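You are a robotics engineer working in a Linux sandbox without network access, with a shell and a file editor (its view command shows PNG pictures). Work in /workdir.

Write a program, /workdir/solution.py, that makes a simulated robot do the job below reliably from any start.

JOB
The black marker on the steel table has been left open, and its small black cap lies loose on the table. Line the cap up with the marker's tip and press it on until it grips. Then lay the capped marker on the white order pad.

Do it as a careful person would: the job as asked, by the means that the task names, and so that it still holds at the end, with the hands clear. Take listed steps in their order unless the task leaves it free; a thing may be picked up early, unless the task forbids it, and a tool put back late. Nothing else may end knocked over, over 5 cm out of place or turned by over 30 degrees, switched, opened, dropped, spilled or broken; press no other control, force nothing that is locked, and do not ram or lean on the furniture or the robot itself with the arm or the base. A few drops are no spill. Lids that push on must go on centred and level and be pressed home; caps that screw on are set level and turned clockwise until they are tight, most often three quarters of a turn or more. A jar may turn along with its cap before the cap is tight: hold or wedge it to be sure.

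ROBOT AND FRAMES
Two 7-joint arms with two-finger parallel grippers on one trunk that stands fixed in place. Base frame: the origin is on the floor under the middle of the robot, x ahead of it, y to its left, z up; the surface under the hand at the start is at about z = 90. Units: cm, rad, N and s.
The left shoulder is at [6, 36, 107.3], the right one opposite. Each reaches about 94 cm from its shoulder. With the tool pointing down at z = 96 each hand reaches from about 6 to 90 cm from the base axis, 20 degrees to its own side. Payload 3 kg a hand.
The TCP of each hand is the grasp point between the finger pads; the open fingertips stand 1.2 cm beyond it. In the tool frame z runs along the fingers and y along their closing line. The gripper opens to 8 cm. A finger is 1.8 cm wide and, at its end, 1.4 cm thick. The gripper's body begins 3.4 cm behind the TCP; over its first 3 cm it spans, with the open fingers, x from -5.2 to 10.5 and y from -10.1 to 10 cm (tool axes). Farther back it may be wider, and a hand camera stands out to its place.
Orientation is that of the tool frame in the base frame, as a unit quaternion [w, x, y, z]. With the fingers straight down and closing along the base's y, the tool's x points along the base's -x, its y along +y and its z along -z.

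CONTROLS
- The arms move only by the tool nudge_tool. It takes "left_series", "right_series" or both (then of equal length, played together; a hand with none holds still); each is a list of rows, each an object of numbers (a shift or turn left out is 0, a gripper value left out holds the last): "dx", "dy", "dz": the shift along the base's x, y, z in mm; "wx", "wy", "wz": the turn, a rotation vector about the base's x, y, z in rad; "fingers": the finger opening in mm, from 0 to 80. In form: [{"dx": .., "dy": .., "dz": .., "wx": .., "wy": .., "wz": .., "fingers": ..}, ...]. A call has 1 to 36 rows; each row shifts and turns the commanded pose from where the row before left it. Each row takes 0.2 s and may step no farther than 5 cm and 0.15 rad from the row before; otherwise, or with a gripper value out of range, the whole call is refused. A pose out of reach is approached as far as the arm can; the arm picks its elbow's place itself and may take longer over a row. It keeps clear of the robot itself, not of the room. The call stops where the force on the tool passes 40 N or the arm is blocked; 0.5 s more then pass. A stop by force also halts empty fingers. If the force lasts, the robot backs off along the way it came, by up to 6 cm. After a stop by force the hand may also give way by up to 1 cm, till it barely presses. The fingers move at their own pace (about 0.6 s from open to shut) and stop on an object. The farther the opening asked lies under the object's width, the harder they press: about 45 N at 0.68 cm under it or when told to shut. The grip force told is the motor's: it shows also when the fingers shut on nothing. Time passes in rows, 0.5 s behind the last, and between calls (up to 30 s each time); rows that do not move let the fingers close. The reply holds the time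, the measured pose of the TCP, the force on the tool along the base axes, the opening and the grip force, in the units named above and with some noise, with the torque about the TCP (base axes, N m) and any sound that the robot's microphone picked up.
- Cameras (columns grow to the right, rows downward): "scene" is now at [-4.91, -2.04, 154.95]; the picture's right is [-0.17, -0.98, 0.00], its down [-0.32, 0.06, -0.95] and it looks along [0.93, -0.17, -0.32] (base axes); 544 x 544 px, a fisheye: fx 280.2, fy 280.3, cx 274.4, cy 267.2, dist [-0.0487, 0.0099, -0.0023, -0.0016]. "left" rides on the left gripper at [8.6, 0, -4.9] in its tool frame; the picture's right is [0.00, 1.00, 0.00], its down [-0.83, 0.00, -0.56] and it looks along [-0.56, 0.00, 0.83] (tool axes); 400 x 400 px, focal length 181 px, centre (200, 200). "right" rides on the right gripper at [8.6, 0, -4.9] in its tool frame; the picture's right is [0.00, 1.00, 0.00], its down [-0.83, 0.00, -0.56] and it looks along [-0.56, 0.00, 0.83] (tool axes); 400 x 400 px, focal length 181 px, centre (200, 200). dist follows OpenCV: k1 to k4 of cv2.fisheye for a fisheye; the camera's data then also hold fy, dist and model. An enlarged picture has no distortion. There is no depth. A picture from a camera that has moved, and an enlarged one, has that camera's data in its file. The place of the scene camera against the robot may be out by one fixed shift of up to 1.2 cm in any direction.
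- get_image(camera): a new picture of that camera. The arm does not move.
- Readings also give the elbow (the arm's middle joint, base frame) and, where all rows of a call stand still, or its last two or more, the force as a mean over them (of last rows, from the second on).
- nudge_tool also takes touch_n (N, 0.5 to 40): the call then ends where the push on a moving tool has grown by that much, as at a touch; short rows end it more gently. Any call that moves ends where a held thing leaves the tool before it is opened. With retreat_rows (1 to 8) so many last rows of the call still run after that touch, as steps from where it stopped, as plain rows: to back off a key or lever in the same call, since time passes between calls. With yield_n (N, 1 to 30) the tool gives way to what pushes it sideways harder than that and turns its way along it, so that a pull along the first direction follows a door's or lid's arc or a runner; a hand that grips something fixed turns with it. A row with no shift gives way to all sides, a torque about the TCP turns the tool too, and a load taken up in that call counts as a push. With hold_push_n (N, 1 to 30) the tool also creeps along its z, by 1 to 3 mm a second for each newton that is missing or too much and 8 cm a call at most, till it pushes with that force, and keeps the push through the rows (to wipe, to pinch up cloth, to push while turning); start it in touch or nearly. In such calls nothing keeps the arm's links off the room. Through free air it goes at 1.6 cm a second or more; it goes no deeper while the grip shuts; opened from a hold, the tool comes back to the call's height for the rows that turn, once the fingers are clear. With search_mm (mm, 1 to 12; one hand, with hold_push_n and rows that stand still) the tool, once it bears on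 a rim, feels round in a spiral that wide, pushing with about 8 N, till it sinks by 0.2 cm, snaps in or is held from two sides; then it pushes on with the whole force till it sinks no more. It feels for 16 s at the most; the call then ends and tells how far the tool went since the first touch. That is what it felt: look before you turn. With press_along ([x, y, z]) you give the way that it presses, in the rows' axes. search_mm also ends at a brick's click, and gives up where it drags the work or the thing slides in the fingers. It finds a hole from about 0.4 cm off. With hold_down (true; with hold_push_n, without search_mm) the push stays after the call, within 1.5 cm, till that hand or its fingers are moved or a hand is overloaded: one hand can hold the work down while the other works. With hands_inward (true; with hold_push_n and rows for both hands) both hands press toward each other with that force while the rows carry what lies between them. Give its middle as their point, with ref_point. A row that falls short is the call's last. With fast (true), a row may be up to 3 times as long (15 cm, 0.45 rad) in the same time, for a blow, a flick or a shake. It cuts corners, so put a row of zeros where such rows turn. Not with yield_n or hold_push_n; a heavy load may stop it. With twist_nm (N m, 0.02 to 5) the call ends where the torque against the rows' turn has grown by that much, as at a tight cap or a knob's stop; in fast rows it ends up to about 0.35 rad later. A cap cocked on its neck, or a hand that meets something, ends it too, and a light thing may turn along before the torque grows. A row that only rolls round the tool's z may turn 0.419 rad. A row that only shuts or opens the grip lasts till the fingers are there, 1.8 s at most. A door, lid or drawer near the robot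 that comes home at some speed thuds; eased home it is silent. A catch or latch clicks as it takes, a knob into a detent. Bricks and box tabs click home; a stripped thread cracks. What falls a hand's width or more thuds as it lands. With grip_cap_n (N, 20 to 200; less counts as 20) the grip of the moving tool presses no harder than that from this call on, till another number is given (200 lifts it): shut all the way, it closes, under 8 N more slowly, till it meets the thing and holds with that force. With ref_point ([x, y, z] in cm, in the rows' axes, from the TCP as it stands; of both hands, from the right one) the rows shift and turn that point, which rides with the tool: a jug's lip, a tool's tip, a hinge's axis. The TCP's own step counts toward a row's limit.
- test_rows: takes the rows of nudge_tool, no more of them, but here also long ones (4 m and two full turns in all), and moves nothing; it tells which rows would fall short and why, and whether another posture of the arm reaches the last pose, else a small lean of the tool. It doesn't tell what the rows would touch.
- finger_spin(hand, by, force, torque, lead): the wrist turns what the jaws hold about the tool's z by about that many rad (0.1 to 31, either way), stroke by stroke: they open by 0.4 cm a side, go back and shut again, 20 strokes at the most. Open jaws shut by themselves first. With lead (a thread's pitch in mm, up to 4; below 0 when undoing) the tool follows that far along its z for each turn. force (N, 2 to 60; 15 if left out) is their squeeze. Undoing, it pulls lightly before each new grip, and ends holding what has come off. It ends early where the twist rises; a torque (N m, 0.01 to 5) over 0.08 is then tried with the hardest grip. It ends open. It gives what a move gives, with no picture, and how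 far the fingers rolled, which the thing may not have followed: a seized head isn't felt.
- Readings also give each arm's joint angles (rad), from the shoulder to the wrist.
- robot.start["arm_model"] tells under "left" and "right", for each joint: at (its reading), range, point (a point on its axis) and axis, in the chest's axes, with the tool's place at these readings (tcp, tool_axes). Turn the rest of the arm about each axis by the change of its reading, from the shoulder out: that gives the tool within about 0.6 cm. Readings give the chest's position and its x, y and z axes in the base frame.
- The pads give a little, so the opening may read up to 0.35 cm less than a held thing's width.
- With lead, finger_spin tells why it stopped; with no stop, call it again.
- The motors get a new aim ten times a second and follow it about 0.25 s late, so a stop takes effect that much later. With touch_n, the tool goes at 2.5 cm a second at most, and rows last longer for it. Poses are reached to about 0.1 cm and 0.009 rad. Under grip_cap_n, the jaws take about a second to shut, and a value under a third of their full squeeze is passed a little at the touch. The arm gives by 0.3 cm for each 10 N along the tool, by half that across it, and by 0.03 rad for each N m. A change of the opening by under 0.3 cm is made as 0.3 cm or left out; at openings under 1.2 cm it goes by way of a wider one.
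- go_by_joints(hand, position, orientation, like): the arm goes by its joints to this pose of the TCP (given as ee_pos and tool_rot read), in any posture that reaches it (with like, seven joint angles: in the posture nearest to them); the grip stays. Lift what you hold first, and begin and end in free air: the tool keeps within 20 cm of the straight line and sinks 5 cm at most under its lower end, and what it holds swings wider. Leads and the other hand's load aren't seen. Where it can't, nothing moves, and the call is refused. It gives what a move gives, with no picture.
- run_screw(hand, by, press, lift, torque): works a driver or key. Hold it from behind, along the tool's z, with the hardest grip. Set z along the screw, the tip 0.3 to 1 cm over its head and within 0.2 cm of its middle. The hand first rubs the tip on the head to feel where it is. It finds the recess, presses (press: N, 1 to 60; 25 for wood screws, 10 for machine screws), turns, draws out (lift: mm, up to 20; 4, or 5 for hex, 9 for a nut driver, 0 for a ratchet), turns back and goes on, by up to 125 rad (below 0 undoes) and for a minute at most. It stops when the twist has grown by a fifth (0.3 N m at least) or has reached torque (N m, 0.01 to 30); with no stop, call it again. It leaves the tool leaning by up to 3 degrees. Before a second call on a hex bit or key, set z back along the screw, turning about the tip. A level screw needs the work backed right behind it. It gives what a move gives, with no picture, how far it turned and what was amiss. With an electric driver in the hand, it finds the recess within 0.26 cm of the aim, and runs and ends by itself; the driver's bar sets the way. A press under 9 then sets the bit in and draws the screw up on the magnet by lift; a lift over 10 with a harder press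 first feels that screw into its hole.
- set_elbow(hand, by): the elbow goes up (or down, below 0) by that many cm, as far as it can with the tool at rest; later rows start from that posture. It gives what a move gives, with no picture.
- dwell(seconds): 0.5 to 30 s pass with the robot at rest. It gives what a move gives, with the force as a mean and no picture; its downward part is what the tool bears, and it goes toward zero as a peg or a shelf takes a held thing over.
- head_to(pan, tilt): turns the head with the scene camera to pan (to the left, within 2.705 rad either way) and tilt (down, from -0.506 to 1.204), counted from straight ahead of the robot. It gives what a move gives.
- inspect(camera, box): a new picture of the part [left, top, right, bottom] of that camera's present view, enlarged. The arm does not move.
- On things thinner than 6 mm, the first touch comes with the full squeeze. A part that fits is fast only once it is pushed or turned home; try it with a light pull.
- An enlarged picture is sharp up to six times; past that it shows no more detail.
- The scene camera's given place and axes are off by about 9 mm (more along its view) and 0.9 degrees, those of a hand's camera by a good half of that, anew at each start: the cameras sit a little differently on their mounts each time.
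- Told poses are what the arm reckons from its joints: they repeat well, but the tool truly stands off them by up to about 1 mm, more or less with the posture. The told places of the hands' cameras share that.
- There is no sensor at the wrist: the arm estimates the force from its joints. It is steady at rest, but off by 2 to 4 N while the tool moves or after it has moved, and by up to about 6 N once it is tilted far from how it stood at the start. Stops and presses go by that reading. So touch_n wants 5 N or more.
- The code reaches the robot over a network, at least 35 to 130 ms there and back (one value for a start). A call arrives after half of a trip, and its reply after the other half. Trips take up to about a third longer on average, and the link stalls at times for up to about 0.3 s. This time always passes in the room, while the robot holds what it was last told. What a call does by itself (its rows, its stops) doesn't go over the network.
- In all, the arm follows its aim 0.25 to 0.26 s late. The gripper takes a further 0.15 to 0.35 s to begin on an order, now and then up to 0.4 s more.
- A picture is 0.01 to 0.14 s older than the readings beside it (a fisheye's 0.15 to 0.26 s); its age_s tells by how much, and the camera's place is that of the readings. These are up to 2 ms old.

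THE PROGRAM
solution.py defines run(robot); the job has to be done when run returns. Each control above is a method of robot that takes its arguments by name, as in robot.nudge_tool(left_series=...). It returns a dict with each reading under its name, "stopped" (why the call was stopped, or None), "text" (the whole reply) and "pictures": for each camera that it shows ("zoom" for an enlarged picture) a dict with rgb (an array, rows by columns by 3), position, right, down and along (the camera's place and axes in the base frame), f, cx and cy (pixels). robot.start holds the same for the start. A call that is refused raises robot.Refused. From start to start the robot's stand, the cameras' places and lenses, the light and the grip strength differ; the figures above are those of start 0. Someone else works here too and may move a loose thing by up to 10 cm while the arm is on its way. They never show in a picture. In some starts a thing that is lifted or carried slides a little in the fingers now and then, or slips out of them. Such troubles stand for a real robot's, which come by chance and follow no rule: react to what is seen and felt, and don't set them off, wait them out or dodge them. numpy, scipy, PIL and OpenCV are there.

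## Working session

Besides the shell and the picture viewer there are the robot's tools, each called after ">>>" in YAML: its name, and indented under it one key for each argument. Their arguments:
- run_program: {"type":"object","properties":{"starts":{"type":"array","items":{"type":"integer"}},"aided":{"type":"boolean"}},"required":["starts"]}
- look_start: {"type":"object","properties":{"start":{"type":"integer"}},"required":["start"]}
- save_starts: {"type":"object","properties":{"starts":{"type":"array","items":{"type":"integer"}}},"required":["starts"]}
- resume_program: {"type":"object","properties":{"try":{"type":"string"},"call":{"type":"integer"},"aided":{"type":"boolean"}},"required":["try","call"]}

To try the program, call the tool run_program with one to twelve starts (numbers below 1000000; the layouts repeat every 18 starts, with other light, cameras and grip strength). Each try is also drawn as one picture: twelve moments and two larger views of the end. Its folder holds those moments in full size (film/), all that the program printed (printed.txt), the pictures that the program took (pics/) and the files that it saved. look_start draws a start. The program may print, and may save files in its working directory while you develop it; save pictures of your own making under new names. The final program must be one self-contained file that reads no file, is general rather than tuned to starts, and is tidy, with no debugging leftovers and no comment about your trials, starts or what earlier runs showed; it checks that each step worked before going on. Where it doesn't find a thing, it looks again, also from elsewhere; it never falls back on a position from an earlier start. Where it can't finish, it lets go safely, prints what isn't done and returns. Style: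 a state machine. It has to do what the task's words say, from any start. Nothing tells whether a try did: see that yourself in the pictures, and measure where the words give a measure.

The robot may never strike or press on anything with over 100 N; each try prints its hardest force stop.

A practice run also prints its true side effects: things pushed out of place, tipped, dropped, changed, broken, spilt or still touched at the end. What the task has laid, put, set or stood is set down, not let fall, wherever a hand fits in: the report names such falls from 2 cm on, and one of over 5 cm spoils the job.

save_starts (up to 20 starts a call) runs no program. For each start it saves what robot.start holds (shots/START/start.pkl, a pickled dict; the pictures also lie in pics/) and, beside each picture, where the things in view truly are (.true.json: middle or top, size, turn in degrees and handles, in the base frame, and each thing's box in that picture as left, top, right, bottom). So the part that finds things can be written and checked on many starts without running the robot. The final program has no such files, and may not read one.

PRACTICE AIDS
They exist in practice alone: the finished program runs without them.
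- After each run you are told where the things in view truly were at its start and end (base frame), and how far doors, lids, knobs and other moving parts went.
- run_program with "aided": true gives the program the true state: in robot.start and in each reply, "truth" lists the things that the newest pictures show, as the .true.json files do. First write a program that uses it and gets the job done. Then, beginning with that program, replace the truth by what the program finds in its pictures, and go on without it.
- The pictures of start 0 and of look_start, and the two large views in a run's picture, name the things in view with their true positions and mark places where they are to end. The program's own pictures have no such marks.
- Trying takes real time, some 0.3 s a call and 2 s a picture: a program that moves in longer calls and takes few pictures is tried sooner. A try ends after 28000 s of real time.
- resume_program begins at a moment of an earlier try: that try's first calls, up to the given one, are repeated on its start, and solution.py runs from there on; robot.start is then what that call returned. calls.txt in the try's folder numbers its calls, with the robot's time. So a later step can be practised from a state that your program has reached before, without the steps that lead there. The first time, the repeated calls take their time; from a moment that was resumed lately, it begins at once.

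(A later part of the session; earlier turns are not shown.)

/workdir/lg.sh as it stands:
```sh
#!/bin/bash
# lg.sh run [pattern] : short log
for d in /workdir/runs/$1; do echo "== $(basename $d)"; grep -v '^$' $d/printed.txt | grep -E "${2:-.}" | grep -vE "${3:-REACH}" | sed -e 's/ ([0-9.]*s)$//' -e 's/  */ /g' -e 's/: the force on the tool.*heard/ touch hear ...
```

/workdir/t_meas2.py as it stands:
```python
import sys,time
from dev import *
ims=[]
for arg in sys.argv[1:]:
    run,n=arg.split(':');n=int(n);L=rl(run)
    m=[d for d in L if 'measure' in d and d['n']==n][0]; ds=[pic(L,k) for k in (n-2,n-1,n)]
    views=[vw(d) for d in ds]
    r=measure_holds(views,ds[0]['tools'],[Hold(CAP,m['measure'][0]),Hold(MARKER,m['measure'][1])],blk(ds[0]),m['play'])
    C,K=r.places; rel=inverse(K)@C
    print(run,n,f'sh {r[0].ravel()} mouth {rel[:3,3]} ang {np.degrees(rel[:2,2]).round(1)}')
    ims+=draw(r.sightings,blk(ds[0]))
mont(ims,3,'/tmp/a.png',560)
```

>>> run_program:
  starts: [8,13,15,16,10,9]
  aided: true

```text
start 8: the program ran to its end; ended at 173 s after 135 calls; force stops 0; side effects: none; picture: runs/019_start8/film.png
truly, at the start (base frame, cm): marker middle [69.3, -9.5, 90.7], turned -78.0 degrees; order pad middle [65.8, 11.8, 90.7], turned -66.0 degrees; corner tab middle [59.8, -23.5, 92.5], turned to 0.0 degrees (shut 89.0, open 0.0); corner tab middle [60.0, -23.5, 92.5], turned to -0.0 degrees (shut 89.0, open 0.0); lid side flap middle [67.7, -19.8, 92.5], turned to -0.0 degrees (shut 101.0, open 0.0); bottle cap middle [75.9, 1.7, 108.5], turned -70.0 degrees; lid side flap middle [67.6, -20.1, 92.3], turned to 0.0 degrees (shut 101.0, open 0.0); side wall panel middle [51.8, -27.8, 92.5], turned to -0.0 degrees (shut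 80.0, open 0.0); side wall panel middle [51.6, -27.9, 92.5], turned to -0.0 degrees (shut 80.0, open 0.0); box lid middle [62.9, 33.2, 96.1], turned to 98.4 degrees (shut 98.0, open 0.0); side wall panel middle [51.5, -28.4, 92.3], turned to 0.0 degrees (shut 80.0, open 0.0); marker cap middle [62.1, -6.0, 92.1], turned -90.0 degrees; fried-chicken box middle [65.8, 34.4, 95.9], turned -67.0 degrees; back wall panel middle [65.4, -34.8, 92.5], turned to -0.1 degrees (shut 83.0, open 0.0); corner tab middle [43.5, -31.7, 92.5], turned to 0.0 degrees (shut 89.0, open 0.0); corner tab middle [43.7, -32.1, 92.4], turned to 0.0 degrees (shut 89.0, open 0.0)
truly, at the end (base frame, cm): marker middle [65.1, 11.7, 91.5], turned -96.0 degrees; order pad middle [65.9, 11.8, 90.7], turned -66.0 degrees; corner tab middle [43.3, -32.0, 92.5], turned to 0.0 degrees (shut 89.0, open 0.0); corner tab middle [43.5, -31.7, 92.5], turned to 0.0 degrees (shut 89.0, open 0.0); corner tab middle [43.2, -32.5, 92.3], turned to 0.0 degrees (shut 89.0, open 0.0); side wall panel middle [51.6, -27.9, 92.5], turned to -0.0 degrees (shut 80.0, open 0.0); side wall panel middle [51.8, -27.8, 92.5], turned to -0.0 degrees (shut 80.0, open 0.0); box lid middle [62.9, 33.2, 96.1], turned to 98.4 degrees (shut 98.0, open 0.0); front wall panel middle [49.1, -43.1, 92.5], turned to 0.0 degrees (shut 83.0, open 0.0); front wall panel middle [49.0, -43.5, 92.3], turned to 0.0 degrees (shut 83.0, open 0.0); blue-backed box blank middle [57.3, -39.0, 92.5], turned -63.0 degrees; fried-chicken box middle [65.8, 34.4, 95.9], turned -67.0 degrees; corner tab middle [59.8, -23.5, 92.5], turned to 0.0 degrees (shut 89.0, open 0.0); stiff spare blank middle [63.6, -36.1, 92.2], turned -62.0 degrees; stiff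 spare blank middle [63.4, -35.9, 91.9], turned -62.0 degrees; stiff spare blank middle [63.6, -35.8, 92.0], turned -61.0 degrees
truly, parts that move: corner tab turns from 89 (shut) to 0 (open) degrees: 0 at the start, 0 to 0 on the way, 0 at the end; corner tab turns from 89 (shut) to 0 (open) degrees: -0 at the start, -0 to -0 on the way, -0 at the end; lid side flap turns from 101 (shut) to 0 (open) degrees: -0 at the start, -0 to -0 on the way, -0 at the end; lid side flap turns from 101 (shut) to 0 (open) degrees: 0 at the start, 0 to 0 on the way, 0 at the end; side wall panel turns from 80 (shut) to 0 (open) degrees: -0 at the start, -0 to -0 on the way, -0 at the end; side wall panel turns from 80 (shut) to 0 (open) degrees: -0 at the start, -0 to -0 on the way, -0 at the end; box lid turns from 98 (shut) to 0 (open) degrees: 98.4 at the start, 98.4 to 98.4 on the way, 98.4 at the end; side wall panel turns from 80 (shut) to 0 (open) degrees: 0 at the start, 0 to 0 on the way, 0 at the end

start 13: the program ran to its end; ended at 160 s after 126 calls; force stops 0; side effects: none; picture: runs/019_start13/film.png
truly, at the start (base frame, cm): marker middle [69.3, -9.5, 90.7], turned -78.0 degrees; order pad middle [65.8, 11.8, 90.7], turned -66.0 degrees; box lid middle [62.9, 33.2, 96.1], turned to 98.4 degrees (shut 98.0, open 0.0); fried-chicken box middle [65.8, 34.4, 95.9], turned -67.0 degrees; corner tab middle [59.8, -23.5, 92.5], turned to 0.0 degrees (shut 89.0, open 0.0); corner tab middle [60.0, -23.4, 92.5], turned to -0.0 degrees (shut 89.0, open 0.0); side wall panel middle [51.8, -27.8, 92.5], turned to -0.0 degrees (shut 80.0, open 0.0); side wall panel middle [51.6, -27.9, 92.5], turned to -0.0 degrees (shut 80.0, open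 0.0); side wall panel middle [51.5, -28.4, 92.3], turned to 0.0 degrees (shut 80.0, open 0.0); lid side flap middle [67.8, -19.8, 92.5], turned to -0.0 degrees (shut 101.0, open 0.0); marker cap middle [62.1, -6.0, 92.1], turned -90.0 degrees; corner tab middle [43.5, -31.7, 92.5], turned to 0.0 degrees (shut 89.0, open 0.0); corner tab middle [43.7, -32.1, 92.4], turned to 0.0 degrees (shut 89.0, open 0.0); corner tab middle [43.3, -32.0, 92.5], turned to 0.0 degrees (shut 89.0, open 0.0); corner tab middle [43.2, -32.5, 92.3], turned to 0.0 degrees (shut 89.0, open 0.0); back wall panel middle [65.4, -34.8, 92.5], turned to -0.1 degrees (shut 83.0, open 0.0)
truly, at the end (base frame, cm): marker middle [64.6, 11.6, 91.5], turned -101.0 degrees; order pad middle [65.8, 11.9, 90.7], turned -66.0 degrees; corner tab middle [43.3, -32.0, 92.5], turned to 0.0 degrees (shut 89.0, open 0.0); corner tab middle [43.5, -31.7, 92.5], turned to 0.0 degrees (shut 89.0, open 0.0); corner tab middle [43.7, -32.1, 92.4], turned to 0.0 degrees (shut 89.0, open 0.0); corner tab middle [43.2, -32.5, 92.3], turned to 0.0 degrees (shut 89.0, open 0.0); side wall panel middle [51.6, -27.9, 92.5], turned to -0.0 degrees (shut 80.0, open 0.0); side wall panel middle [51.8, -27.8, 92.5], turned to -0.0 degrees (shut 80.0, open 0.0); box lid middle [62.9, 33.2, 96.1], turned to 98.4 degrees (shut 98.0, open 0.0); front wall panel middle [49.1, -43.1, 92.5], turned to 0.0 degrees (shut 83.0, open 0.0); front wall panel middle [49.0, -43.4, 92.3], turned to 0.0 degrees (shut 83.0, open 0.0); blue-backed box blank middle [57.3, -39.0, 92.5], turned -63.0 degrees; fried-chicken box middle [65.8, 34.4, 95.9], turned -67.0 degrees; corner tab middle [59.8, -23.5, 92.5], turned to 0.0 degrees (shut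 89.0, open 0.0); stiff spare blank middle [63.4, -35.8, 91.9], turned -62.0 degrees; stiff spare blank middle [63.6, -35.8, 92.0], turned -61.0 degrees
truly, parts that move: box lid turns from 98 (shut) to 0 (open) degrees: 98.4 at the start, 98.4 to 98.4 on the way, 98.4 at the end; corner tab turns from 89 (shut) to 0 (open) degrees: 0 at the start, 0 to 0 on the way, 0 at the end; corner tab turns from 89 (shut) to 0 (open) degrees: -0 at the start, -0 to -0 on the way, -0 at the end; side wall panel turns from 80 (shut) to 0 (open) degrees: -0 at the start, -0 to -0 on the way, -0 at the end; side wall panel turns from 80 (shut) to 0 (open) degrees: -0 at the start, -0 to -0 on the way, -0 at the end; side wall panel turns from 80 (shut) to 0 (open) degrees: 0 at the start, 0 to 0 on the way, 0 at the end; lid side flap turns from 101 (shut) to 0 (open) degrees: -0 at the start, -0 to -0 on the way, -0 at the end; corner tab turns from 89 (shut) to 0 (open) degrees: 0 at the start, 0 to 0 on the way, 0 at the end

start 15: the program ran to its end; ended at 340 s after 430 calls; force stops 0; side effects: none; picture: runs/019_start15/film.png
truly, at the start (base frame, cm): marker middle [69.3, -9.5, 90.7], turned -78.0 degrees; order pad middle [65.8, 11.8, 90.7], turned -66.0 degrees; back wall panel middle [65.4, -34.8, 92.5], turned to -0.1 degrees (shut 83.0, open 0.0); corner tab middle [60.3, -23.8, 92.4], turned to -0.0 degrees (shut 89.0, open 0.0); corner tab middle [59.8, -23.5, 92.5], turned to 0.0 degrees (shut 89.0, open 0.0); corner tab middle [59.9, -24.0, 92.3], turned to -0.0 degrees (shut 89.0, open 0.0); corner tab middle [60.0, -23.5, 92.5], turned to -0.0 degrees (shut 89.0, open 0.0); corner tab middle [59.6, -23.9, 92.3], turned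 to 0.0 degrees (shut 89.0, open 0.0); stiff spare blank middle [63.6, -36.1, 92.2], turned -62.0 degrees; stiff spare blank middle [63.6, -35.8, 92.0], turned -61.0 degrees; stiff spare blank middle [63.4, -35.9, 91.9], turned -62.0 degrees; stiff spare blank middle [63.5, -35.9, 91.9], turned -63.0 degrees; stiff spare blank middle [63.5, -36.3, 91.6], turned -64.0 degrees; stiff spare blank middle [63.7, -36.0, 91.4], turned -63.0 degrees; stiff spare blank middle [63.5, -35.7, 91.2], turned -62.0 degrees; stiff spare blank middle [63.6, -36.0, 91.3], turned -63.0 degrees
truly, at the end (base frame, cm): marker middle [64.7, 11.5, 91.5], turned 82.0 degrees; order pad middle [66.0, 11.8, 90.7], turned -66.0 degrees; corner tab middle [43.3, -32.0, 92.5], turned to 0.0 degrees (shut 89.0, open 0.0); corner tab middle [43.5, -31.7, 92.5], turned to 0.0 degrees (shut 89.0, open 0.0); corner tab middle [43.2, -32.5, 92.3], turned to 0.0 degrees (shut 89.0, open 0.0); side wall panel middle [51.6, -27.9, 92.5], turned to -0.0 degrees (shut 80.0, open 0.0); side wall panel middle [51.8, -27.8, 92.5], turned to -0.0 degrees (shut 80.0, open 0.0); box lid middle [62.9, 33.2, 96.1], turned to 98.4 degrees (shut 98.0, open 0.0); front wall panel middle [49.1, -43.1, 92.5], turned to 0.0 degrees (shut 83.0, open 0.0); front wall panel middle [49.0, -43.5, 92.3], turned to 0.0 degrees (shut 83.0, open 0.0); blue-backed box blank middle [57.3, -39.0, 92.5], turned -63.0 degrees; fried-chicken box middle [65.8, 34.4, 95.9], turned -67.0 degrees; corner tab middle [59.8, -23.5, 92.5], turned to 0.0 degrees (shut 89.0, open 0.0); stiff spare blank middle [63.4, -35.9, 91.9], turned -62.0 degrees; stiff spare blank middle [63.6, -35.8, 92.0], turned -61.0 degrees; lid side flap middle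 [68.5, 25.8, 96.5], turned to 99.4 degrees (shut 104.0, open 0.0)
truly, parts that move: back wall panel turns from 83 (shut) to 0 (open) degrees: -0.1 at the start, -0.1 to -0.1 on the way, -0.1 at the end; corner tab turns from 89 (shut) to 0 (open) degrees: -0 at the start, -0 to -0 on the way, -0 at the end; corner tab turns from 89 (shut) to 0 (open) degrees: 0 at the start, 0 to 0 on the way, 0 at the end; corner tab turns from 89 (shut) to 0 (open) degrees: -0 at the start, -0 to -0 on the way, -0 at the end; corner tab turns from 89 (shut) to 0 (open) degrees: -0 at the start, -0 to -0 on the way, -0 at the end; corner tab turns from 89 (shut) to 0 (open) degrees: 0 at the start, 0 to 0 on the way, 0 at the end; side wall panel turns from 80 (shut) to 0 (open) degrees: -0 at the start, -0 to -0 on the way, -0 at the end; lid side flap turns from 101 (shut) to 0 (open) degrees: -0 at the start, -0 to -0 on the way, -0 at the end

start 16: the program ran to its end; ended at 171 s after 142 calls; force stops 0; side effects: none; picture: runs/019_start16/film.png
truly, at the start (base frame, cm): marker middle [69.3, -9.5, 90.7], turned -78.0 degrees; order pad middle [65.8, 11.8, 90.7], turned -66.0 degrees; box lid middle [62.9, 33.2, 96.1], turned to 98.4 degrees (shut 98.0, open 0.0); fried-chicken box middle [65.8, 34.4, 95.9], turned -67.0 degrees; back wall panel middle [65.4, -34.8, 92.5], turned to -0.1 degrees (shut 83.0, open 0.0); corner tab middle [60.3, -23.8, 92.4], turned to -0.0 degrees (shut 89.0, open 0.0); corner tab middle [59.8, -23.5, 92.5], turned to 0.0 degrees (shut 89.0, open 0.0); corner tab middle [60.0, -23.5, 92.5], turned to -0.0 degrees (shut 89.0, open 0.0); corner tab middle [59.9, -24.0, 92.3], turned to -0.0 degrees (shut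 89.0, open 0.0); corner tab middle [59.6, -23.9, 92.3], turned to 0.0 degrees (shut 89.0, open 0.0); stiff spare blank middle [63.6, -36.1, 92.2], turned -62.0 degrees; stiff spare blank middle [63.6, -35.8, 92.0], turned -61.0 degrees; stiff spare blank middle [63.4, -35.9, 91.9], turned -62.0 degrees; stiff spare blank middle [63.5, -36.3, 91.6], turned -64.0 degrees; lid side flap middle [68.0, -20.4, 92.3], turned to -0.0 degrees (shut 101.0, open 0.0); lid side flap middle [67.7, -19.8, 92.5], turned to -0.0 degrees (shut 101.0, open 0.0)
truly, at the end (base frame, cm): marker middle [64.8, 11.5, 91.5], turned -95.0 degrees; order pad middle [65.8, 11.8, 90.7], turned -66.0 degrees; corner tab middle [43.3, -32.0, 92.5], turned to 0.0 degrees (shut 89.0, open 0.0); corner tab middle [43.5, -31.7, 92.5], turned to 0.0 degrees (shut 89.0, open 0.0); corner tab middle [43.2, -32.5, 92.3], turned to 0.0 degrees (shut 89.0, open 0.0); side wall panel middle [51.6, -27.9, 92.5], turned to -0.0 degrees (shut 80.0, open 0.0); side wall panel middle [51.8, -27.8, 92.5], turned to -0.0 degrees (shut 80.0, open 0.0); box lid middle [62.9, 33.2, 96.1], turned to 98.4 degrees (shut 98.0, open 0.0); front wall panel middle [49.1, -43.1, 92.5], turned to 0.0 degrees (shut 83.0, open 0.0); front wall panel middle [49.0, -43.5, 92.3], turned to 0.0 degrees (shut 83.0, open 0.0); blue-backed box blank middle [57.3, -39.0, 92.5], turned -63.0 degrees; fried-chicken box middle [65.8, 34.4, 95.9], turned -67.0 degrees; corner tab middle [59.8, -23.5, 92.5], turned to 0.0 degrees (shut 89.0, open 0.0); stiff spare blank middle [63.6, -36.1, 92.2], turned -62.0 degrees; stiff spare blank middle [63.4, -35.9, 91.9], turned -62.0 degrees; stiff spare blank middle [63.6, -35.8, 92.0], turned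 -61.0 degrees
truly, parts that move: box lid turns from 98 (shut) to 0 (open) degrees: 98.4 at the start, 98.4 to 98.4 on the way, 98.4 at the end; back wall panel turns from 83 (shut) to 0 (open) degrees: -0.1 at the start, -0.1 to -0.1 on the way, -0.1 at the end; corner tab turns from 89 (shut) to 0 (open) degrees: -0 at the start, -0 to -0 on the way, -0 at the end; corner tab turns from 89 (shut) to 0 (open) degrees: 0 at the start, 0 to 0 on the way, 0 at the end; corner tab turns from 89 (shut) to 0 (open) degrees: -0 at the start, -0 to -0 on the way, -0 at the end; corner tab turns from 89 (shut) to 0 (open) degrees: -0 at the start, -0 to -0 on the way, -0 at the end; corner tab turns from 89 (shut) to 0 (open) degrees: 0 at the start, 0 to 0 on the way, 0 at the end; lid side flap turns from 101 (shut) to 0 (open) degrees: -0 at the start, -0 to -0 on the way, -0 at the end

start 10: the program ran to its end; ended at 150 s after 143 calls; force stops 0; side effects: none; picture: runs/019_start10/film.png
truly, at the start (base frame, cm): marker middle [74.3, -9.5, 90.7], turned -78.0 degrees; order pad middle [70.8, 11.8, 90.7], turned -66.0 degrees; box lid middle [67.9, 33.2, 96.1], turned to 98.4 degrees (shut 98.0, open 0.0); fried-chicken box middle [70.8, 34.4, 95.9], turned -67.0 degrees; side wall panel middle [56.6, -27.9, 92.5], turned to -0.0 degrees (shut 80.0, open 0.0); side wall panel middle [56.8, -27.8, 92.5], turned to -0.0 degrees (shut 80.0, open 0.0); side wall panel middle [56.7, -28.2, 92.3], turned to -0.0 degrees (shut 80.0, open 0.0); side wall panel middle [56.5, -28.4, 92.3], turned to 0.0 degrees (shut 80.0, open 0.0); corner tab middle [64.8, -23.5, 92.5], turned to 0.0 degrees (shut 89.0, open 0.0); corner tab middle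 [65.0, -23.4, 92.5], turned to -0.0 degrees (shut 89.0, open 0.0); corner tab middle [48.7, -32.1, 92.4], turned to 0.0 degrees (shut 89.0, open 0.0); corner tab middle [48.5, -31.7, 92.5], turned to 0.0 degrees (shut 89.0, open 0.0); corner tab middle [48.3, -32.0, 92.5], turned to 0.0 degrees (shut 89.0, open 0.0); corner tab middle [48.2, -32.5, 92.3], turned to 0.0 degrees (shut 89.0, open 0.0); blue-backed box blank middle [62.3, -39.0, 92.5], turned -63.0 degrees; stiff spare blank middle [68.6, -36.1, 92.2], turned -62.0 degrees
truly, at the end (base frame, cm): marker middle [68.2, 12.1, 91.5], turned -88.0 degrees; order pad middle [70.9, 11.8, 90.7], turned -66.0 degrees; corner tab middle [48.3, -32.0, 92.5], turned to 0.0 degrees (shut 89.0, open 0.0); corner tab middle [48.5, -31.7, 92.5], turned to 0.0 degrees (shut 89.0, open 0.0); corner tab middle [48.2, -32.5, 92.3], turned to 0.0 degrees (shut 89.0, open 0.0); side wall panel middle [56.6, -27.9, 92.5], turned to -0.0 degrees (shut 80.0, open 0.0); front wall panel middle [54.1, -43.1, 92.5], turned to 0.0 degrees (shut 83.0, open 0.0); front wall panel middle [54.0, -43.4, 92.3], turned to 0.0 degrees (shut 83.0, open 0.0); box lid middle [67.9, 33.2, 96.1], turned to 98.4 degrees (shut 98.0, open 0.0); blue-backed box blank middle [62.3, -39.0, 92.5], turned -63.0 degrees; corner tab middle [64.8, -23.5, 92.5], turned to 0.0 degrees (shut 89.0, open 0.0); fried-chicken box middle [70.8, 34.4, 95.9], turned -67.0 degrees; stiff spare blank middle [68.6, -36.1, 92.2], turned -62.0 degrees; stiff spare blank middle [68.4, -35.8, 91.9], turned -62.0 degrees; stiff spare blank middle [68.6, -35.8, 92.0], turned -61.0 degrees; stiff spare blank middle [68.5, -36.3, 91.6], turned -64.0 degrees
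truly, parts that move: box lid turns from 98 (shut) to 0 (open) degrees: 98.4 at the start, 98.4 to 98.4 on the way, 98.4 at the end; side wall panel turns from 80 (shut) to 0 (open) degrees: -0 at the start, -0 to -0 on the way, -0 at the end; side wall panel turns from 80 (shut) to 0 (open) degrees: -0 at the start, -0 to -0 on the way, -0 at the end; side wall panel turns from 80 (shut) to 0 (open) degrees: -0 at the start, -0 to -0 on the way, -0 at the end; side wall panel turns from 80 (shut) to 0 (open) degrees: 0 at the start, 0 to 0 on the way, 0 at the end; corner tab turns from 89 (shut) to 0 (open) degrees: 0 at the start, 0 to 0 on the way, 0 at the end; corner tab turns from 89 (shut) to 0 (open) degrees: -0 at the start, -0 to -0 on the way, -0 at the end; corner tab turns from 89 (shut) to 0 (open) degrees: 0 at the start, 0 to 0 on the way, 0 at the end

start 9: the program ran to its end; ended at 175 s after 149 calls; force stops 0; side effects: none; picture: runs/019_start9/film.png
truly, at the start (base frame, cm): marker middle [69.3, -14.5, 90.7], turned -78.0 degrees; order pad middle [65.8, 6.8, 90.7], turned -66.0 degrees; box lid middle [62.9, 28.2, 96.1], turned to 98.4 degrees (shut 98.0, open 0.0); fried-chicken box middle [65.8, 29.4, 95.9], turned -67.0 degrees; corner tab middle [59.8, -28.5, 92.5], turned to 0.0 degrees (shut 89.0, open 0.0); corner tab middle [60.0, -28.5, 92.5], turned to -0.0 degrees (shut 89.0, open 0.0); bottle cap middle [75.9, -3.3, 108.5], turned -70.0 degrees; lid side flap middle [67.7, -24.8, 92.5], turned to -0.0 degrees (shut 101.0, open 0.0); lid side flap middle [67.6, -25.1, 92.3], turned to 0.0 degrees (shut 101.0, open 0.0); back wall panel middle [65.4, -39.8, 92.5], turned to -0.1 degrees (shut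 83.0, open 0.0); side wall panel middle [52.1, -33.1, 92.4], turned to -0.0 degrees (shut 80.0, open 0.0); side wall panel middle [51.8, -32.8, 92.5], turned to -0.0 degrees (shut 80.0, open 0.0); side wall panel middle [51.6, -32.9, 92.5], turned to -0.0 degrees (shut 80.0, open 0.0); stiff spare blank middle [63.6, -41.1, 92.2], turned -62.0 degrees; stiff spare blank middle [63.6, -40.8, 92.0], turned -61.0 degrees; stiff spare blank middle [63.4, -40.9, 91.9], turned -62.0 degrees
truly, at the end (base frame, cm): marker middle [63.7, 6.0, 91.5], turned -95.0 degrees; order pad middle [65.9, 6.8, 90.7], turned -66.0 degrees; corner tab middle [43.3, -37.0, 92.5], turned to 0.0 degrees (shut 89.0, open 0.0); corner tab middle [43.5, -36.7, 92.5], turned to 0.0 degrees (shut 89.0, open 0.0); side wall panel middle [51.6, -32.9, 92.5], turned to -0.0 degrees (shut 80.0, open 0.0); side wall panel middle [51.8, -32.8, 92.5], turned to -0.0 degrees (shut 80.0, open 0.0); corner tab middle [43.2, -37.5, 92.3], turned to 0.0 degrees (shut 89.0, open 0.0); side wall panel middle [51.5, -33.4, 92.3], turned to 0.0 degrees (shut 80.0, open 0.0); box lid middle [62.9, 28.2, 96.1], turned to 98.4 degrees (shut 98.0, open 0.0); corner tab middle [59.8, -28.5, 92.5], turned to 0.0 degrees (shut 89.0, open 0.0); front wall panel middle [49.1, -48.1, 92.5], turned to 0.0 degrees (shut 83.0, open 0.0); blue-backed box blank middle [57.3, -44.0, 92.5], turned -63.0 degrees; fried-chicken box middle [65.8, 29.4, 95.9], turned -67.0 degrees; front wall panel middle [49.0, -48.5, 92.3], turned to 0.0 degrees (shut 83.0, open 0.0); stiff spare blank middle [63.4, -40.9, 91.9], turned -62.0 degrees; stiff spare blank middle [63.6, -40.8, 92.0], turned -61.0 degrees
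truly, parts that move: box lid turns from 98 (shut) to 0 (open) degrees: 98.4 at the start, 98.4 to 98.4 on the way, 98.4 at the end; corner tab turns from 89 (shut) to 0 (open) degrees: 0 at the start, 0 to 0 on the way, 0 at the end; corner tab turns from 89 (shut) to 0 (open) degrees: -0 at the start, -0 to -0 on the way, -0 at the end; lid side flap turns from 101 (shut) to 0 (open) degrees: -0 at the start, -0 to -0 on the way, -0 at the end; lid side flap turns from 101 (shut) to 0 (open) degrees: 0 at the start, 0 to 0 on the way, 0 at the end; back wall panel turns from 83 (shut) to 0 (open) degrees: -0.1 at the start, -0.1 to -0.1 on the way, -0.1 at the end; side wall panel turns from 80 (shut) to 0 (open) degrees: -0 at the start, -0 to -0 on the way, -0 at the end; side wall panel turns from 80 (shut) to 0 (open) degrees: -0 at the start, -0 to -0 on the way, -0 at the end
```

```bash
cd /workdir && W=130 ./lg.sh '019_*' '^[A-Z]|push_cap 0.95|measure|pick_up|oriented' ; W=170 ./lg.sh 019_start15 'hover|look_cl|^[A-Z]|let_go|travel|==>' | head -70; grep -c REACH runs/019_start15/printed.txt
```

```text
== 019_start10
 [48 #43] pick_up left gap 1.62 F 26.6 grip [0.01 0. 3.33] [0.01 0. 1. ]
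 [65 #61] pick_up right gap 1.38 F 27.4 grip [-4.6 0. 0.62] [-1. 0. 0.01]
 [78 #82] measure_holds sh [0.84 0.77 0.91 0.88 0.9 0.82] mouth [0.11 0.27 5.01] ang [-1.2 0.9] cap [ 0.03 -0.01 3.21] [-0.01 0. 1
 [89 #87] measure_holds sh [0.89 0.83 0.7 0.83 0.87 0.75] mouth [-0.02 -0. 2.18] ang [0.3 0.1] cap [ 0.02 -0.01 3.21] [-0.01 0. 1.
 [96 #89] push_cap 0.95 F -0.8 rel [ 0.06 -0.05 1.24]
 [136 #132] oriented CAPPED [68.68 12.15 91.66] 0 sh 0.77 TRUE ker[68.2, 12.1, 91.5]-88.0/89 cap[73.8, 12.0, 91.6]91.0/89
The capped marker lies on the order pad.
== 019_start13
 [50 #42] pick_up left gap 1.74 F 27.2 grip [0.05 0. 3.42] [0.01 0. 1. ]
 [70 #60] pick_up right gap 1.38 F 26.7 grip [-4.5 0. 0.64] [-1. 0. -0.]
 [81 #73] measure_holds sh [0.88 0.77 0.77 0.76 0.93 0.9 ] mouth [ 0.09 -0.05 4.88] ang [-0.2 0.1] cap [0.09 0.03 3.28] [0.01 0. 1
 [92 #78] measure_holds sh [0.85 0.77 0.74 0.74 0.87 0.89] mouth [-0.02 -0.05 2.18] ang [0.6 0.3] cap [0.06 0.03 3.35] [0.02 0. 1.
 [101 #81] push_cap 0.95 F -1.0 rel [0.04 0.02 1.17]
 [146 #118] oriented CAPPED [65.22 11.3 91.63] -15 sh 0.85 TRUE ker[64.6, 11.6, 91.5]-101.0/89 cap[70.0, 10.1, 91.6]147.0/89
The capped marker lies on the order pad.
== 019_start15
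 [49 #42] pick_up left gap 1.72 F 29.5 grip [0.01 0. 3.34] [0. 0. 1.]
 [52 #46] call ['left_series'] stopped=stopped in row 9 (left hand): the held thing left the tool; the commanded pose is now the m
TAKE_MARKER: the part has slipped out of the left hand
 [72 #73] oriented CAP [58.54 17.61 90.59] -68 sh 0.97 TRUE ker[62.5, -8.3, 90.8]-78.0/90 cap[58.5, 17.6, 90.9]-157.0/90
 [90 #90] pick_up left gap 1.85 F 29.3 grip [1.67 0. 0.11] [ 0.98 0. -0.19]
 [118 #116] pick_up left gap 1.6 F 28.8 grip [0.8 0. 2.6] [0.7 0. 0.71]
 [124 #123] call ['left_series'] stopped=stopped in row 13 (left hand): the held thing left the tool; the commanded pose is now th
TAKE_MARKER: the part has slipped out of the left hand
 [145 #146] oriented CAP [61.8 8.59 91.69] -157 sh 0.81 TRUE ker[62.6, -8.7, 90.8]-78.0/90 cap[61.9, 8.5, 91.4]-64.0/90
 [169 #178] oriented CAP [62.41 8.56 90.09] -155 sh 0.78 TRUE ker[62.6, -8.7, 90.8]-78.0/90 cap[61.9, 8.5, 91.4]-64.0/90
 [182 #207] pick_up left gap 1.81 F 29.0 grip [2.52 0. 0.34] [ 0.91 0. -0.41]
 [220 #332] pick_up left gap 1.78 F 28.9 grip [0.77 0. 2.71] [0.7 0. 0.71]
 [236 #351] oriented MARKER [63.03 -9.44 90.8 ] 12 sh 0.96 TRUE ker[62.7, -9.5, 90.8]102.0/90 cap[59.3, 15.6, 97.2]-130.0/46
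 [251 #363] pick_up right gap 1.36 F 29.1 grip [-4.29 0. 1.31] [-0.98 0. 0.18]
 [260 #377] measure_holds sh [0.85 0.67 0.26 0.55 0.95 0.78] mouth [ 0.61 -0. 4.48] ang [1.5 0.8] cap [1.18 0.04 2.38] [0.73 0. 0.
 [271 #382] measure_holds sh [0.78 0.66 0.85 0.75 0.94 0.68] mouth [ 0.2 -0.02 2.14] ang [0.3 0.3] cap [1.19 0.04 2.36] [0.73 0. 0
 [282 #387] push_cap 0.95 F 3.2 rel [ 0.03 -0.03 1.15]
 [326 #422] oriented CAPPED [65.46 11.55 91.75] -7 sh 0.94 TRUE ker[64.7, 11.5, 91.5]82.0/89 cap[70.3, 10.8, 91.7]84.0/89
The capped marker lies on the order pad.
== 019_start16
 [47 #44] pick_up left gap 1.62 F 45.0 grip [0.05 0. 3.39] [0.01 0. 1. ]
 [64 #62] pick_up right gap 1.35 F 44.5 grip [-5.28 0. 0.57] [-1. 0. 0.01]
 [75 #79] measure_holds sh [0.94 0.79 0.63 0.64 0.73 0.86] mouth [ 0.36 -0.02 4.64] ang [5.5 1.2] cap [ 0.16 -0. 3.27] [ 0.11 -0.0
 [84 #83] measure_holds sh [0.87 0.78 0.78 0.73 0.98 0.82] mouth [-0.1 0.02 4.58] ang [-3. -0.4] cap [ 0.18 -0.01 3.19] [ 0.04 -0.
 [96 #89] measure_holds sh [0.85 0.8 0.86 0.78 0.93 0.77] mouth [-0.06 0. 2.17] ang [-2.9 -0.4] cap [0.09 0. 3.27] [-0. -0. 1.] mk
 [108 #94] push_cap 0.95 F 5.0 rel [-0.09 0. 1.75]
 [116 #99] push_cap 0.95 F -1.3 rel [ 0.08 -0.03 1.15]
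 [158 #134] oriented CAPPED [65.56 11.52 91.46] -7 sh 0.84 TRUE ker[64.8, 11.5, 91.5]-95.0/89 cap[70.4, 10.7, 91.5]-98.0/89
The capped marker lies on the order pad.
== 019_start8
 [48 #42] pick_up left gap 1.72 F 26.8 grip [-0.07 0. 3.3 ] [-0. 0. 1.]
 [66 #63] pick_up right gap 1.36 F 27.1 grip [-6.13 0. 0.64] [-1. 0. 0.]
 [80 #79] measure_holds sh [0.84 0.83 0.73 0.84 0.66 0.87] mouth [ 0.35 -0.03 4.66] ang [5.1 0.1] cap [ 0.04 -0.01 3.33] [ 0.08 -0
 [89 #83] measure_holds sh [0.82 0.79 0.88 0.75 0.96 0.92] mouth [-0.02 -0.01 4.54] ang [-4.9 0.1] cap [ 0.03 -0.02 3.27] [-0. -0.
 [98 #87] measure_holds sh [0.83 0.76 0.87 0.9 0.87 0.91] mouth [-0.01 0.01 4.43] ang [-0.5 0.1] cap [ 0.02 -0.02 3.28] [-0.01 -0.
 [111 #93] measure_holds sh [0.8 0.77 0.81 0.81 0.85 0.88] mouth [-0. -0.01 2.17] ang [-0.2 -0.1] cap [ 0.01 -0.01 3.29] [-0.01 -0
 [118 #95] push_cap 0.95 F 0.1 rel [-0. 0.02 1.23]
 [160 #128] oriented CAPPED [65.93 11.58 91.79] -6 sh 0.83 TRUE ker[65.1, 11.7, 91.5]-96.0/90 cap[70.7, 11.0, 91.5]-98.0/90
The capped marker lies on the order pad.
== 019_start9
 [50 #44] pick_up left gap 1.73 F 31.9 grip [0.04 0. 3.39] [0.01 0. 1. ]
 [52 #48] call ['left_series'] stopped=stopped in row 9 (left hand): the held thing left the tool; the commanded pose is now the m
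TAKE_MARKER: the part has slipped out of the left hand
 [56 #54] oriented CAP [59.4 7.33 92.85] stand sh 0.94 TRUE ker[69.3, -14.5, 90.7]-78.0/90 cap[59.4, 7.5, 92.8]-62.0/0
 [72 #66] pick_up left gap 1.64 F 31.5 grip [-0.04 0. 3.42] [0.01 0. 1. ]
 [87 #82] pick_up right gap 1.37 F 30.9 grip [-4.51 0. 0.62] [-1. 0. 0.01]
 [99 #96] measure_holds sh [0.92 0.79 0.94 0.86 0.97 0.9 ] mouth [0.16 0.23 4.72] ang [-0.6 0.5] cap [0. 0.04 3.41] [-0.01 -0. 1. 
 [112 #103] measure_holds sh [0.86 0.86 0.86 0.91 0.93 0.89] mouth [-0.02 0.07 2.16] ang [0.3 0.7] cap [0.04 0.04 3.39] [-0. -0. 1
 [122 #107] push_cap 0.95 F -0.1 rel [ 0.03 -0.01 1.19]
 [163 #143] oriented CAPPED [64.4 5.87 91.62] -7 sh 0.87 TRUE ker[63.7, 6.0, 91.5]-95.0/89 cap[69.3, 5.2, 91.5]-98.0/89
The capped marker lies on the order pad.
== 019_start15
 [6 #8] prepare ==> SURVEY
 [24 #28] survey ==> TAKE_CAP
 [36 #30] travel right [ 46. -33. 120.] r[0. 0. 0.]
 [40 #34] travel left [59.88 -5.85 98.8 ] r[0. 0. 0.]
 [40 #34] hover left cost 0.0 [62.38 -5.85 93.3 ] r[0. 0. 0.] open 4.0 usable True clear 1.3
 [40 #35] look_closely CAP [62.1 -6. 92.09] stand sh 0.91 TRUE ker[69.3, -9.5, 90.7]-78.0/90 cap[62.1, -6.0, 92.1]-90.0/0
 [42 #38] travel left [59.61 -6.01 98.8 ] r[0. 0. 0.]
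 [42 #38] hover left cost 0.0 [62.11 -6.01 93.3 ] r[0. 0. 0.] open 4.0 usable True clear 1.2
 [45 #40] look_closely CAP [62.18 -6.01 92.1 ] stand sh 0.81 TRUE ker[62.5, -8.3, 90.8]-78.0/90 cap[62.1, -6.0, 92.1]-90.0/0
 [49 #42] take_cap ==> TAKE_MARKER
TAKE_MARKER: the part has slipped out of the left hand
 [53 #47] recover ==> TAKE_CAP
 [55 #50] travel left [ 55.07 15.64 114. ] r[0. 0. 0.]
 [63 #58] travel left [ 62.11 17.29 100.54] r[ 0. 0. 86.]
 [72 #72] travel left [ 56.11 17.99 100.49] r[ 0. 0. -86.]
 [82 #80] travel left [59.69 14.76 97.03] r[ 10. -6. 112.]
 [82 #80] hover left cost 13.4 [58.75 17.08 91.53] r[ 10. -6. 112.] open 4.0 usable False clear 1.3
 [82 #81] look_closely CAP [58.4 17.35 91.13] -68 sh 0.73 TRUE ker[62.5, -8.3, 90.8]-78.0/90 cap[58.5, 17.6, 90.9]-157.0/90
 [84 #87] travel left [59.57 14.5 97.03] r[ 10. -6. 112.]
 [84 #87] hover left cost 13.5 [58.62 16.82 91.53] r[ 10. -6. 112.] open 4.0 usable False clear 1.5
 [98 #100] travel left [60.1 -6.56 95.24] r[ 9. -8. 95.]
 [106 #104] let_go left CAP [60.02 -5.99 91.61] -85 sh 1.00
 [106 #104] take_cap ==> TAKE_CAP
 [110 #108] travel left [60.23 -8.26 97.4 ] r[-36. 32. 90.]
 [110 #108] hover left cost 1.7 [60. -5.77 91.9 ] r[-36. 32. 90.] open 4.0 usable True clear 0.7
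 [110 #109] look_closely CAP [59.93 -5.73 90.35] -86 sh 0.79 TRUE ker[62.6, -8.7, 90.8]-78.0/90 cap[60.1, -6.0, 90.9]-176.0/90
 [111 #112] travel left [60.08 -8. 97.19] r[-35. 33. 89.]
 [111 #112] hover left cost 1.6 [59.91 -5.5 91.69] r[-35. 33. 89.] open 4.0 usable True clear 0.7
 [115 #114] look_closely CAP [59.94 -5.82 90.52] -85 sh 0.43 TRUE ker[62.6, -8.7, 90.8]-78.0/90 cap[60.1, -6.0, 90.9]-176.0/90
 [118 #116] take_cap ==> TAKE_MARKER
TAKE_MARKER: the part has slipped out of the left hand
 [125 #124] recover ==> TAKE_CAP
 [127 #127] travel left [ 55.88 12.37 114. ] r[0. 0. 0.]
 [138 #139] travel left [ 72.97 21.97 111.02] r[ 0. 0. 115.]
 [145 #145] travel left [ 61.53 5.54 102.51] r[0. 0. 0.]
 [149 #155] travel left [58.96 7.41 97.78] r[ 2. -10. 22.]
 [149 #155] hover left cost 11.9 [61.27 8.37 92.28] r[ 2. -10. 22.] open 4.0 usable False clear 1.5
 [149 #156] look_closely CAP [60.96 8.05 92.27] -156 sh 0.65 TRUE ker[62.6, -8.7, 90.8]-78.0/90 cap[61.9, 8.5, 91.4]-64.0/90
 [151 #159] travel left [ 57.8 8.59 114. ] r[0. 0. 0.]
 [162 #170] travel left [ 73.36 22.58 110.16] r[ 0. 0. 115.]
 [169 #177] travel left [ 62.12 3.14 100.51] r[ 0. 0. -14.]
 [172 #186] travel left [60.35 7.6 97.86] r[ 4. -17. 25.]
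 [172 #186] hover left cost 11.9 [62.61 8.65 92.36] r[ 4. -17. 25.] open 4.0 usable False clear 1.5
 [172 #187] look_closely CAP [62.15 8.77 91.01] -154 sh 0.64 TRUE ker[62.6, -8.7, 90.8]-78.0/90 cap[61.9, 8.5, 91.4]-64.0/90
 [174 #195] travel left [60.1 7.76 97.86] r[ 4. -17. 26.]
 [174 #195] hover left cost 12.0 [62.35 8.87 92.36] r[ 4. -17. 26.] open 4.0 usable False clear 1.5
 [174 #196] look_closely CAP [62.17 8.82 90.96] -154 sh 0.65 TRUE ker[62.6, -8.7, 90.8]-78.0/90 cap[61.9, 8.5, 91.4]-64.0/90
 [176 #204] travel left [60.13 7.82 97.86] r[ 4. -17. 26.]
 [176 #204] hover left cost 12.0 [62.37 8.92 92.36] r[ 4. -17. 26.] open 4.0 usable False clear 1.5
 [197 #312] travel left [60.05 -6.02 96.16] r[ 20. -18. 94.]
 [205 #316] let_go left CAP [60.08 -5.95 90.52] -85 sh 1.00
 [205 #316] take_cap ==> TAKE_CAP
 [210 #320] travel left [60.29 -8.22 97.19] r[-36. 32. 90.]
 [210 #320] hover left cost 1.7 [60.06 -5.73 91.69] r[-36. 32. 90.] open 4.0 usable True clear 0.6
 [210 #321] look_closely CAP [59.8 -6.44 90.38] -85 sh 0.84 TRUE ker[62.7, -9.5, 90.8]102.0/90 cap[60.0, -6.7, 90.8]5.0/90
 [212 #324] travel left [59.99 -8.71 97.19] r[-35. 33. 90.]
 [212 #324] hover left cost 1.7 [59.78 -6.21 91.69] r[-35. 33. 90.] open 4.0 usable True clear 0.9
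 [212 #325] look_closely CAP [59.8 -6.41 90.35] -85 sh 0.79 TRUE ker[62.7, -9.5, 90.8]102.0/90 cap[60.0, -6.7, 90.8]5.0/90
 [214 #328] travel left [59.99 -8.68 97.19] r[-35. 33. 90.]
 [214 #328] hover left cost 1.7 [59.78 -6.19 91.69] r[-35. 33. 90.] open 4.0 usable True clear 0.9
 [217 #330] look_closely CAP [59.79 -6.5 90.51] -84 sh 0.41 TRUE ker[62.7, -9.5, 90.8]102.0/90 cap[60.0, -6.7, 90.8]5.0/90
 [220 #332] take_cap ==> TAKE_MARKER
 [228 #340] travel left [59.05 15.65 98. ] r[0. 0. 0.]
 [233 #345] travel right [ 65.4 -10.31 96.9 ] r[ 0. 0. 12.]
 [233 #345] hover right cost 0.9 [67.84 -9.77 91.4 ] r[ 0. 0. 12.] open 4.0 usable True clear 1.4
 [233 #346] look_closely MARKER [65.17 -9.02 91.05] 12 sh 0.42 TRUE ker[62.7, -9.5, 90.8]102.0/90 cap[59.3, 15.6, 97.1]-130.0/46
 [236 #349] travel right [ 65.69 -9.35 114. ] r[0. 0. 0.]
 [242 #354] travel right [ 59.52 -10.2 96.9 ] r[ 0. 0. 12.]
 [242 #354] hover right cost 0.2 [61.96 -9.67 91.4 ] r[ 0. 0. 12.] open 4.0 usable True clear 1.1
47
```

```bash
cd /workdir && python t_meas2.py 019_start8:79 019_start16:79 019_start15:377
```

```text
019_start8 79 sh [0.84 0.83 0.73 0.84 0.66 0.87] mouth [ 0.35 -0.03  4.66] ang [5.1 0.1]
019_start16 79 sh [0.94 0.79 0.63 0.64 0.73 0.86] mouth [ 0.36 -0.02  4.64] ang [5.5 1.2]
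019_start15 377 sh [0.85 0.67 0.26 0.55 0.95 0.78] mouth [ 0.61 -0.    4.48] ang [1.5 0.8]
```

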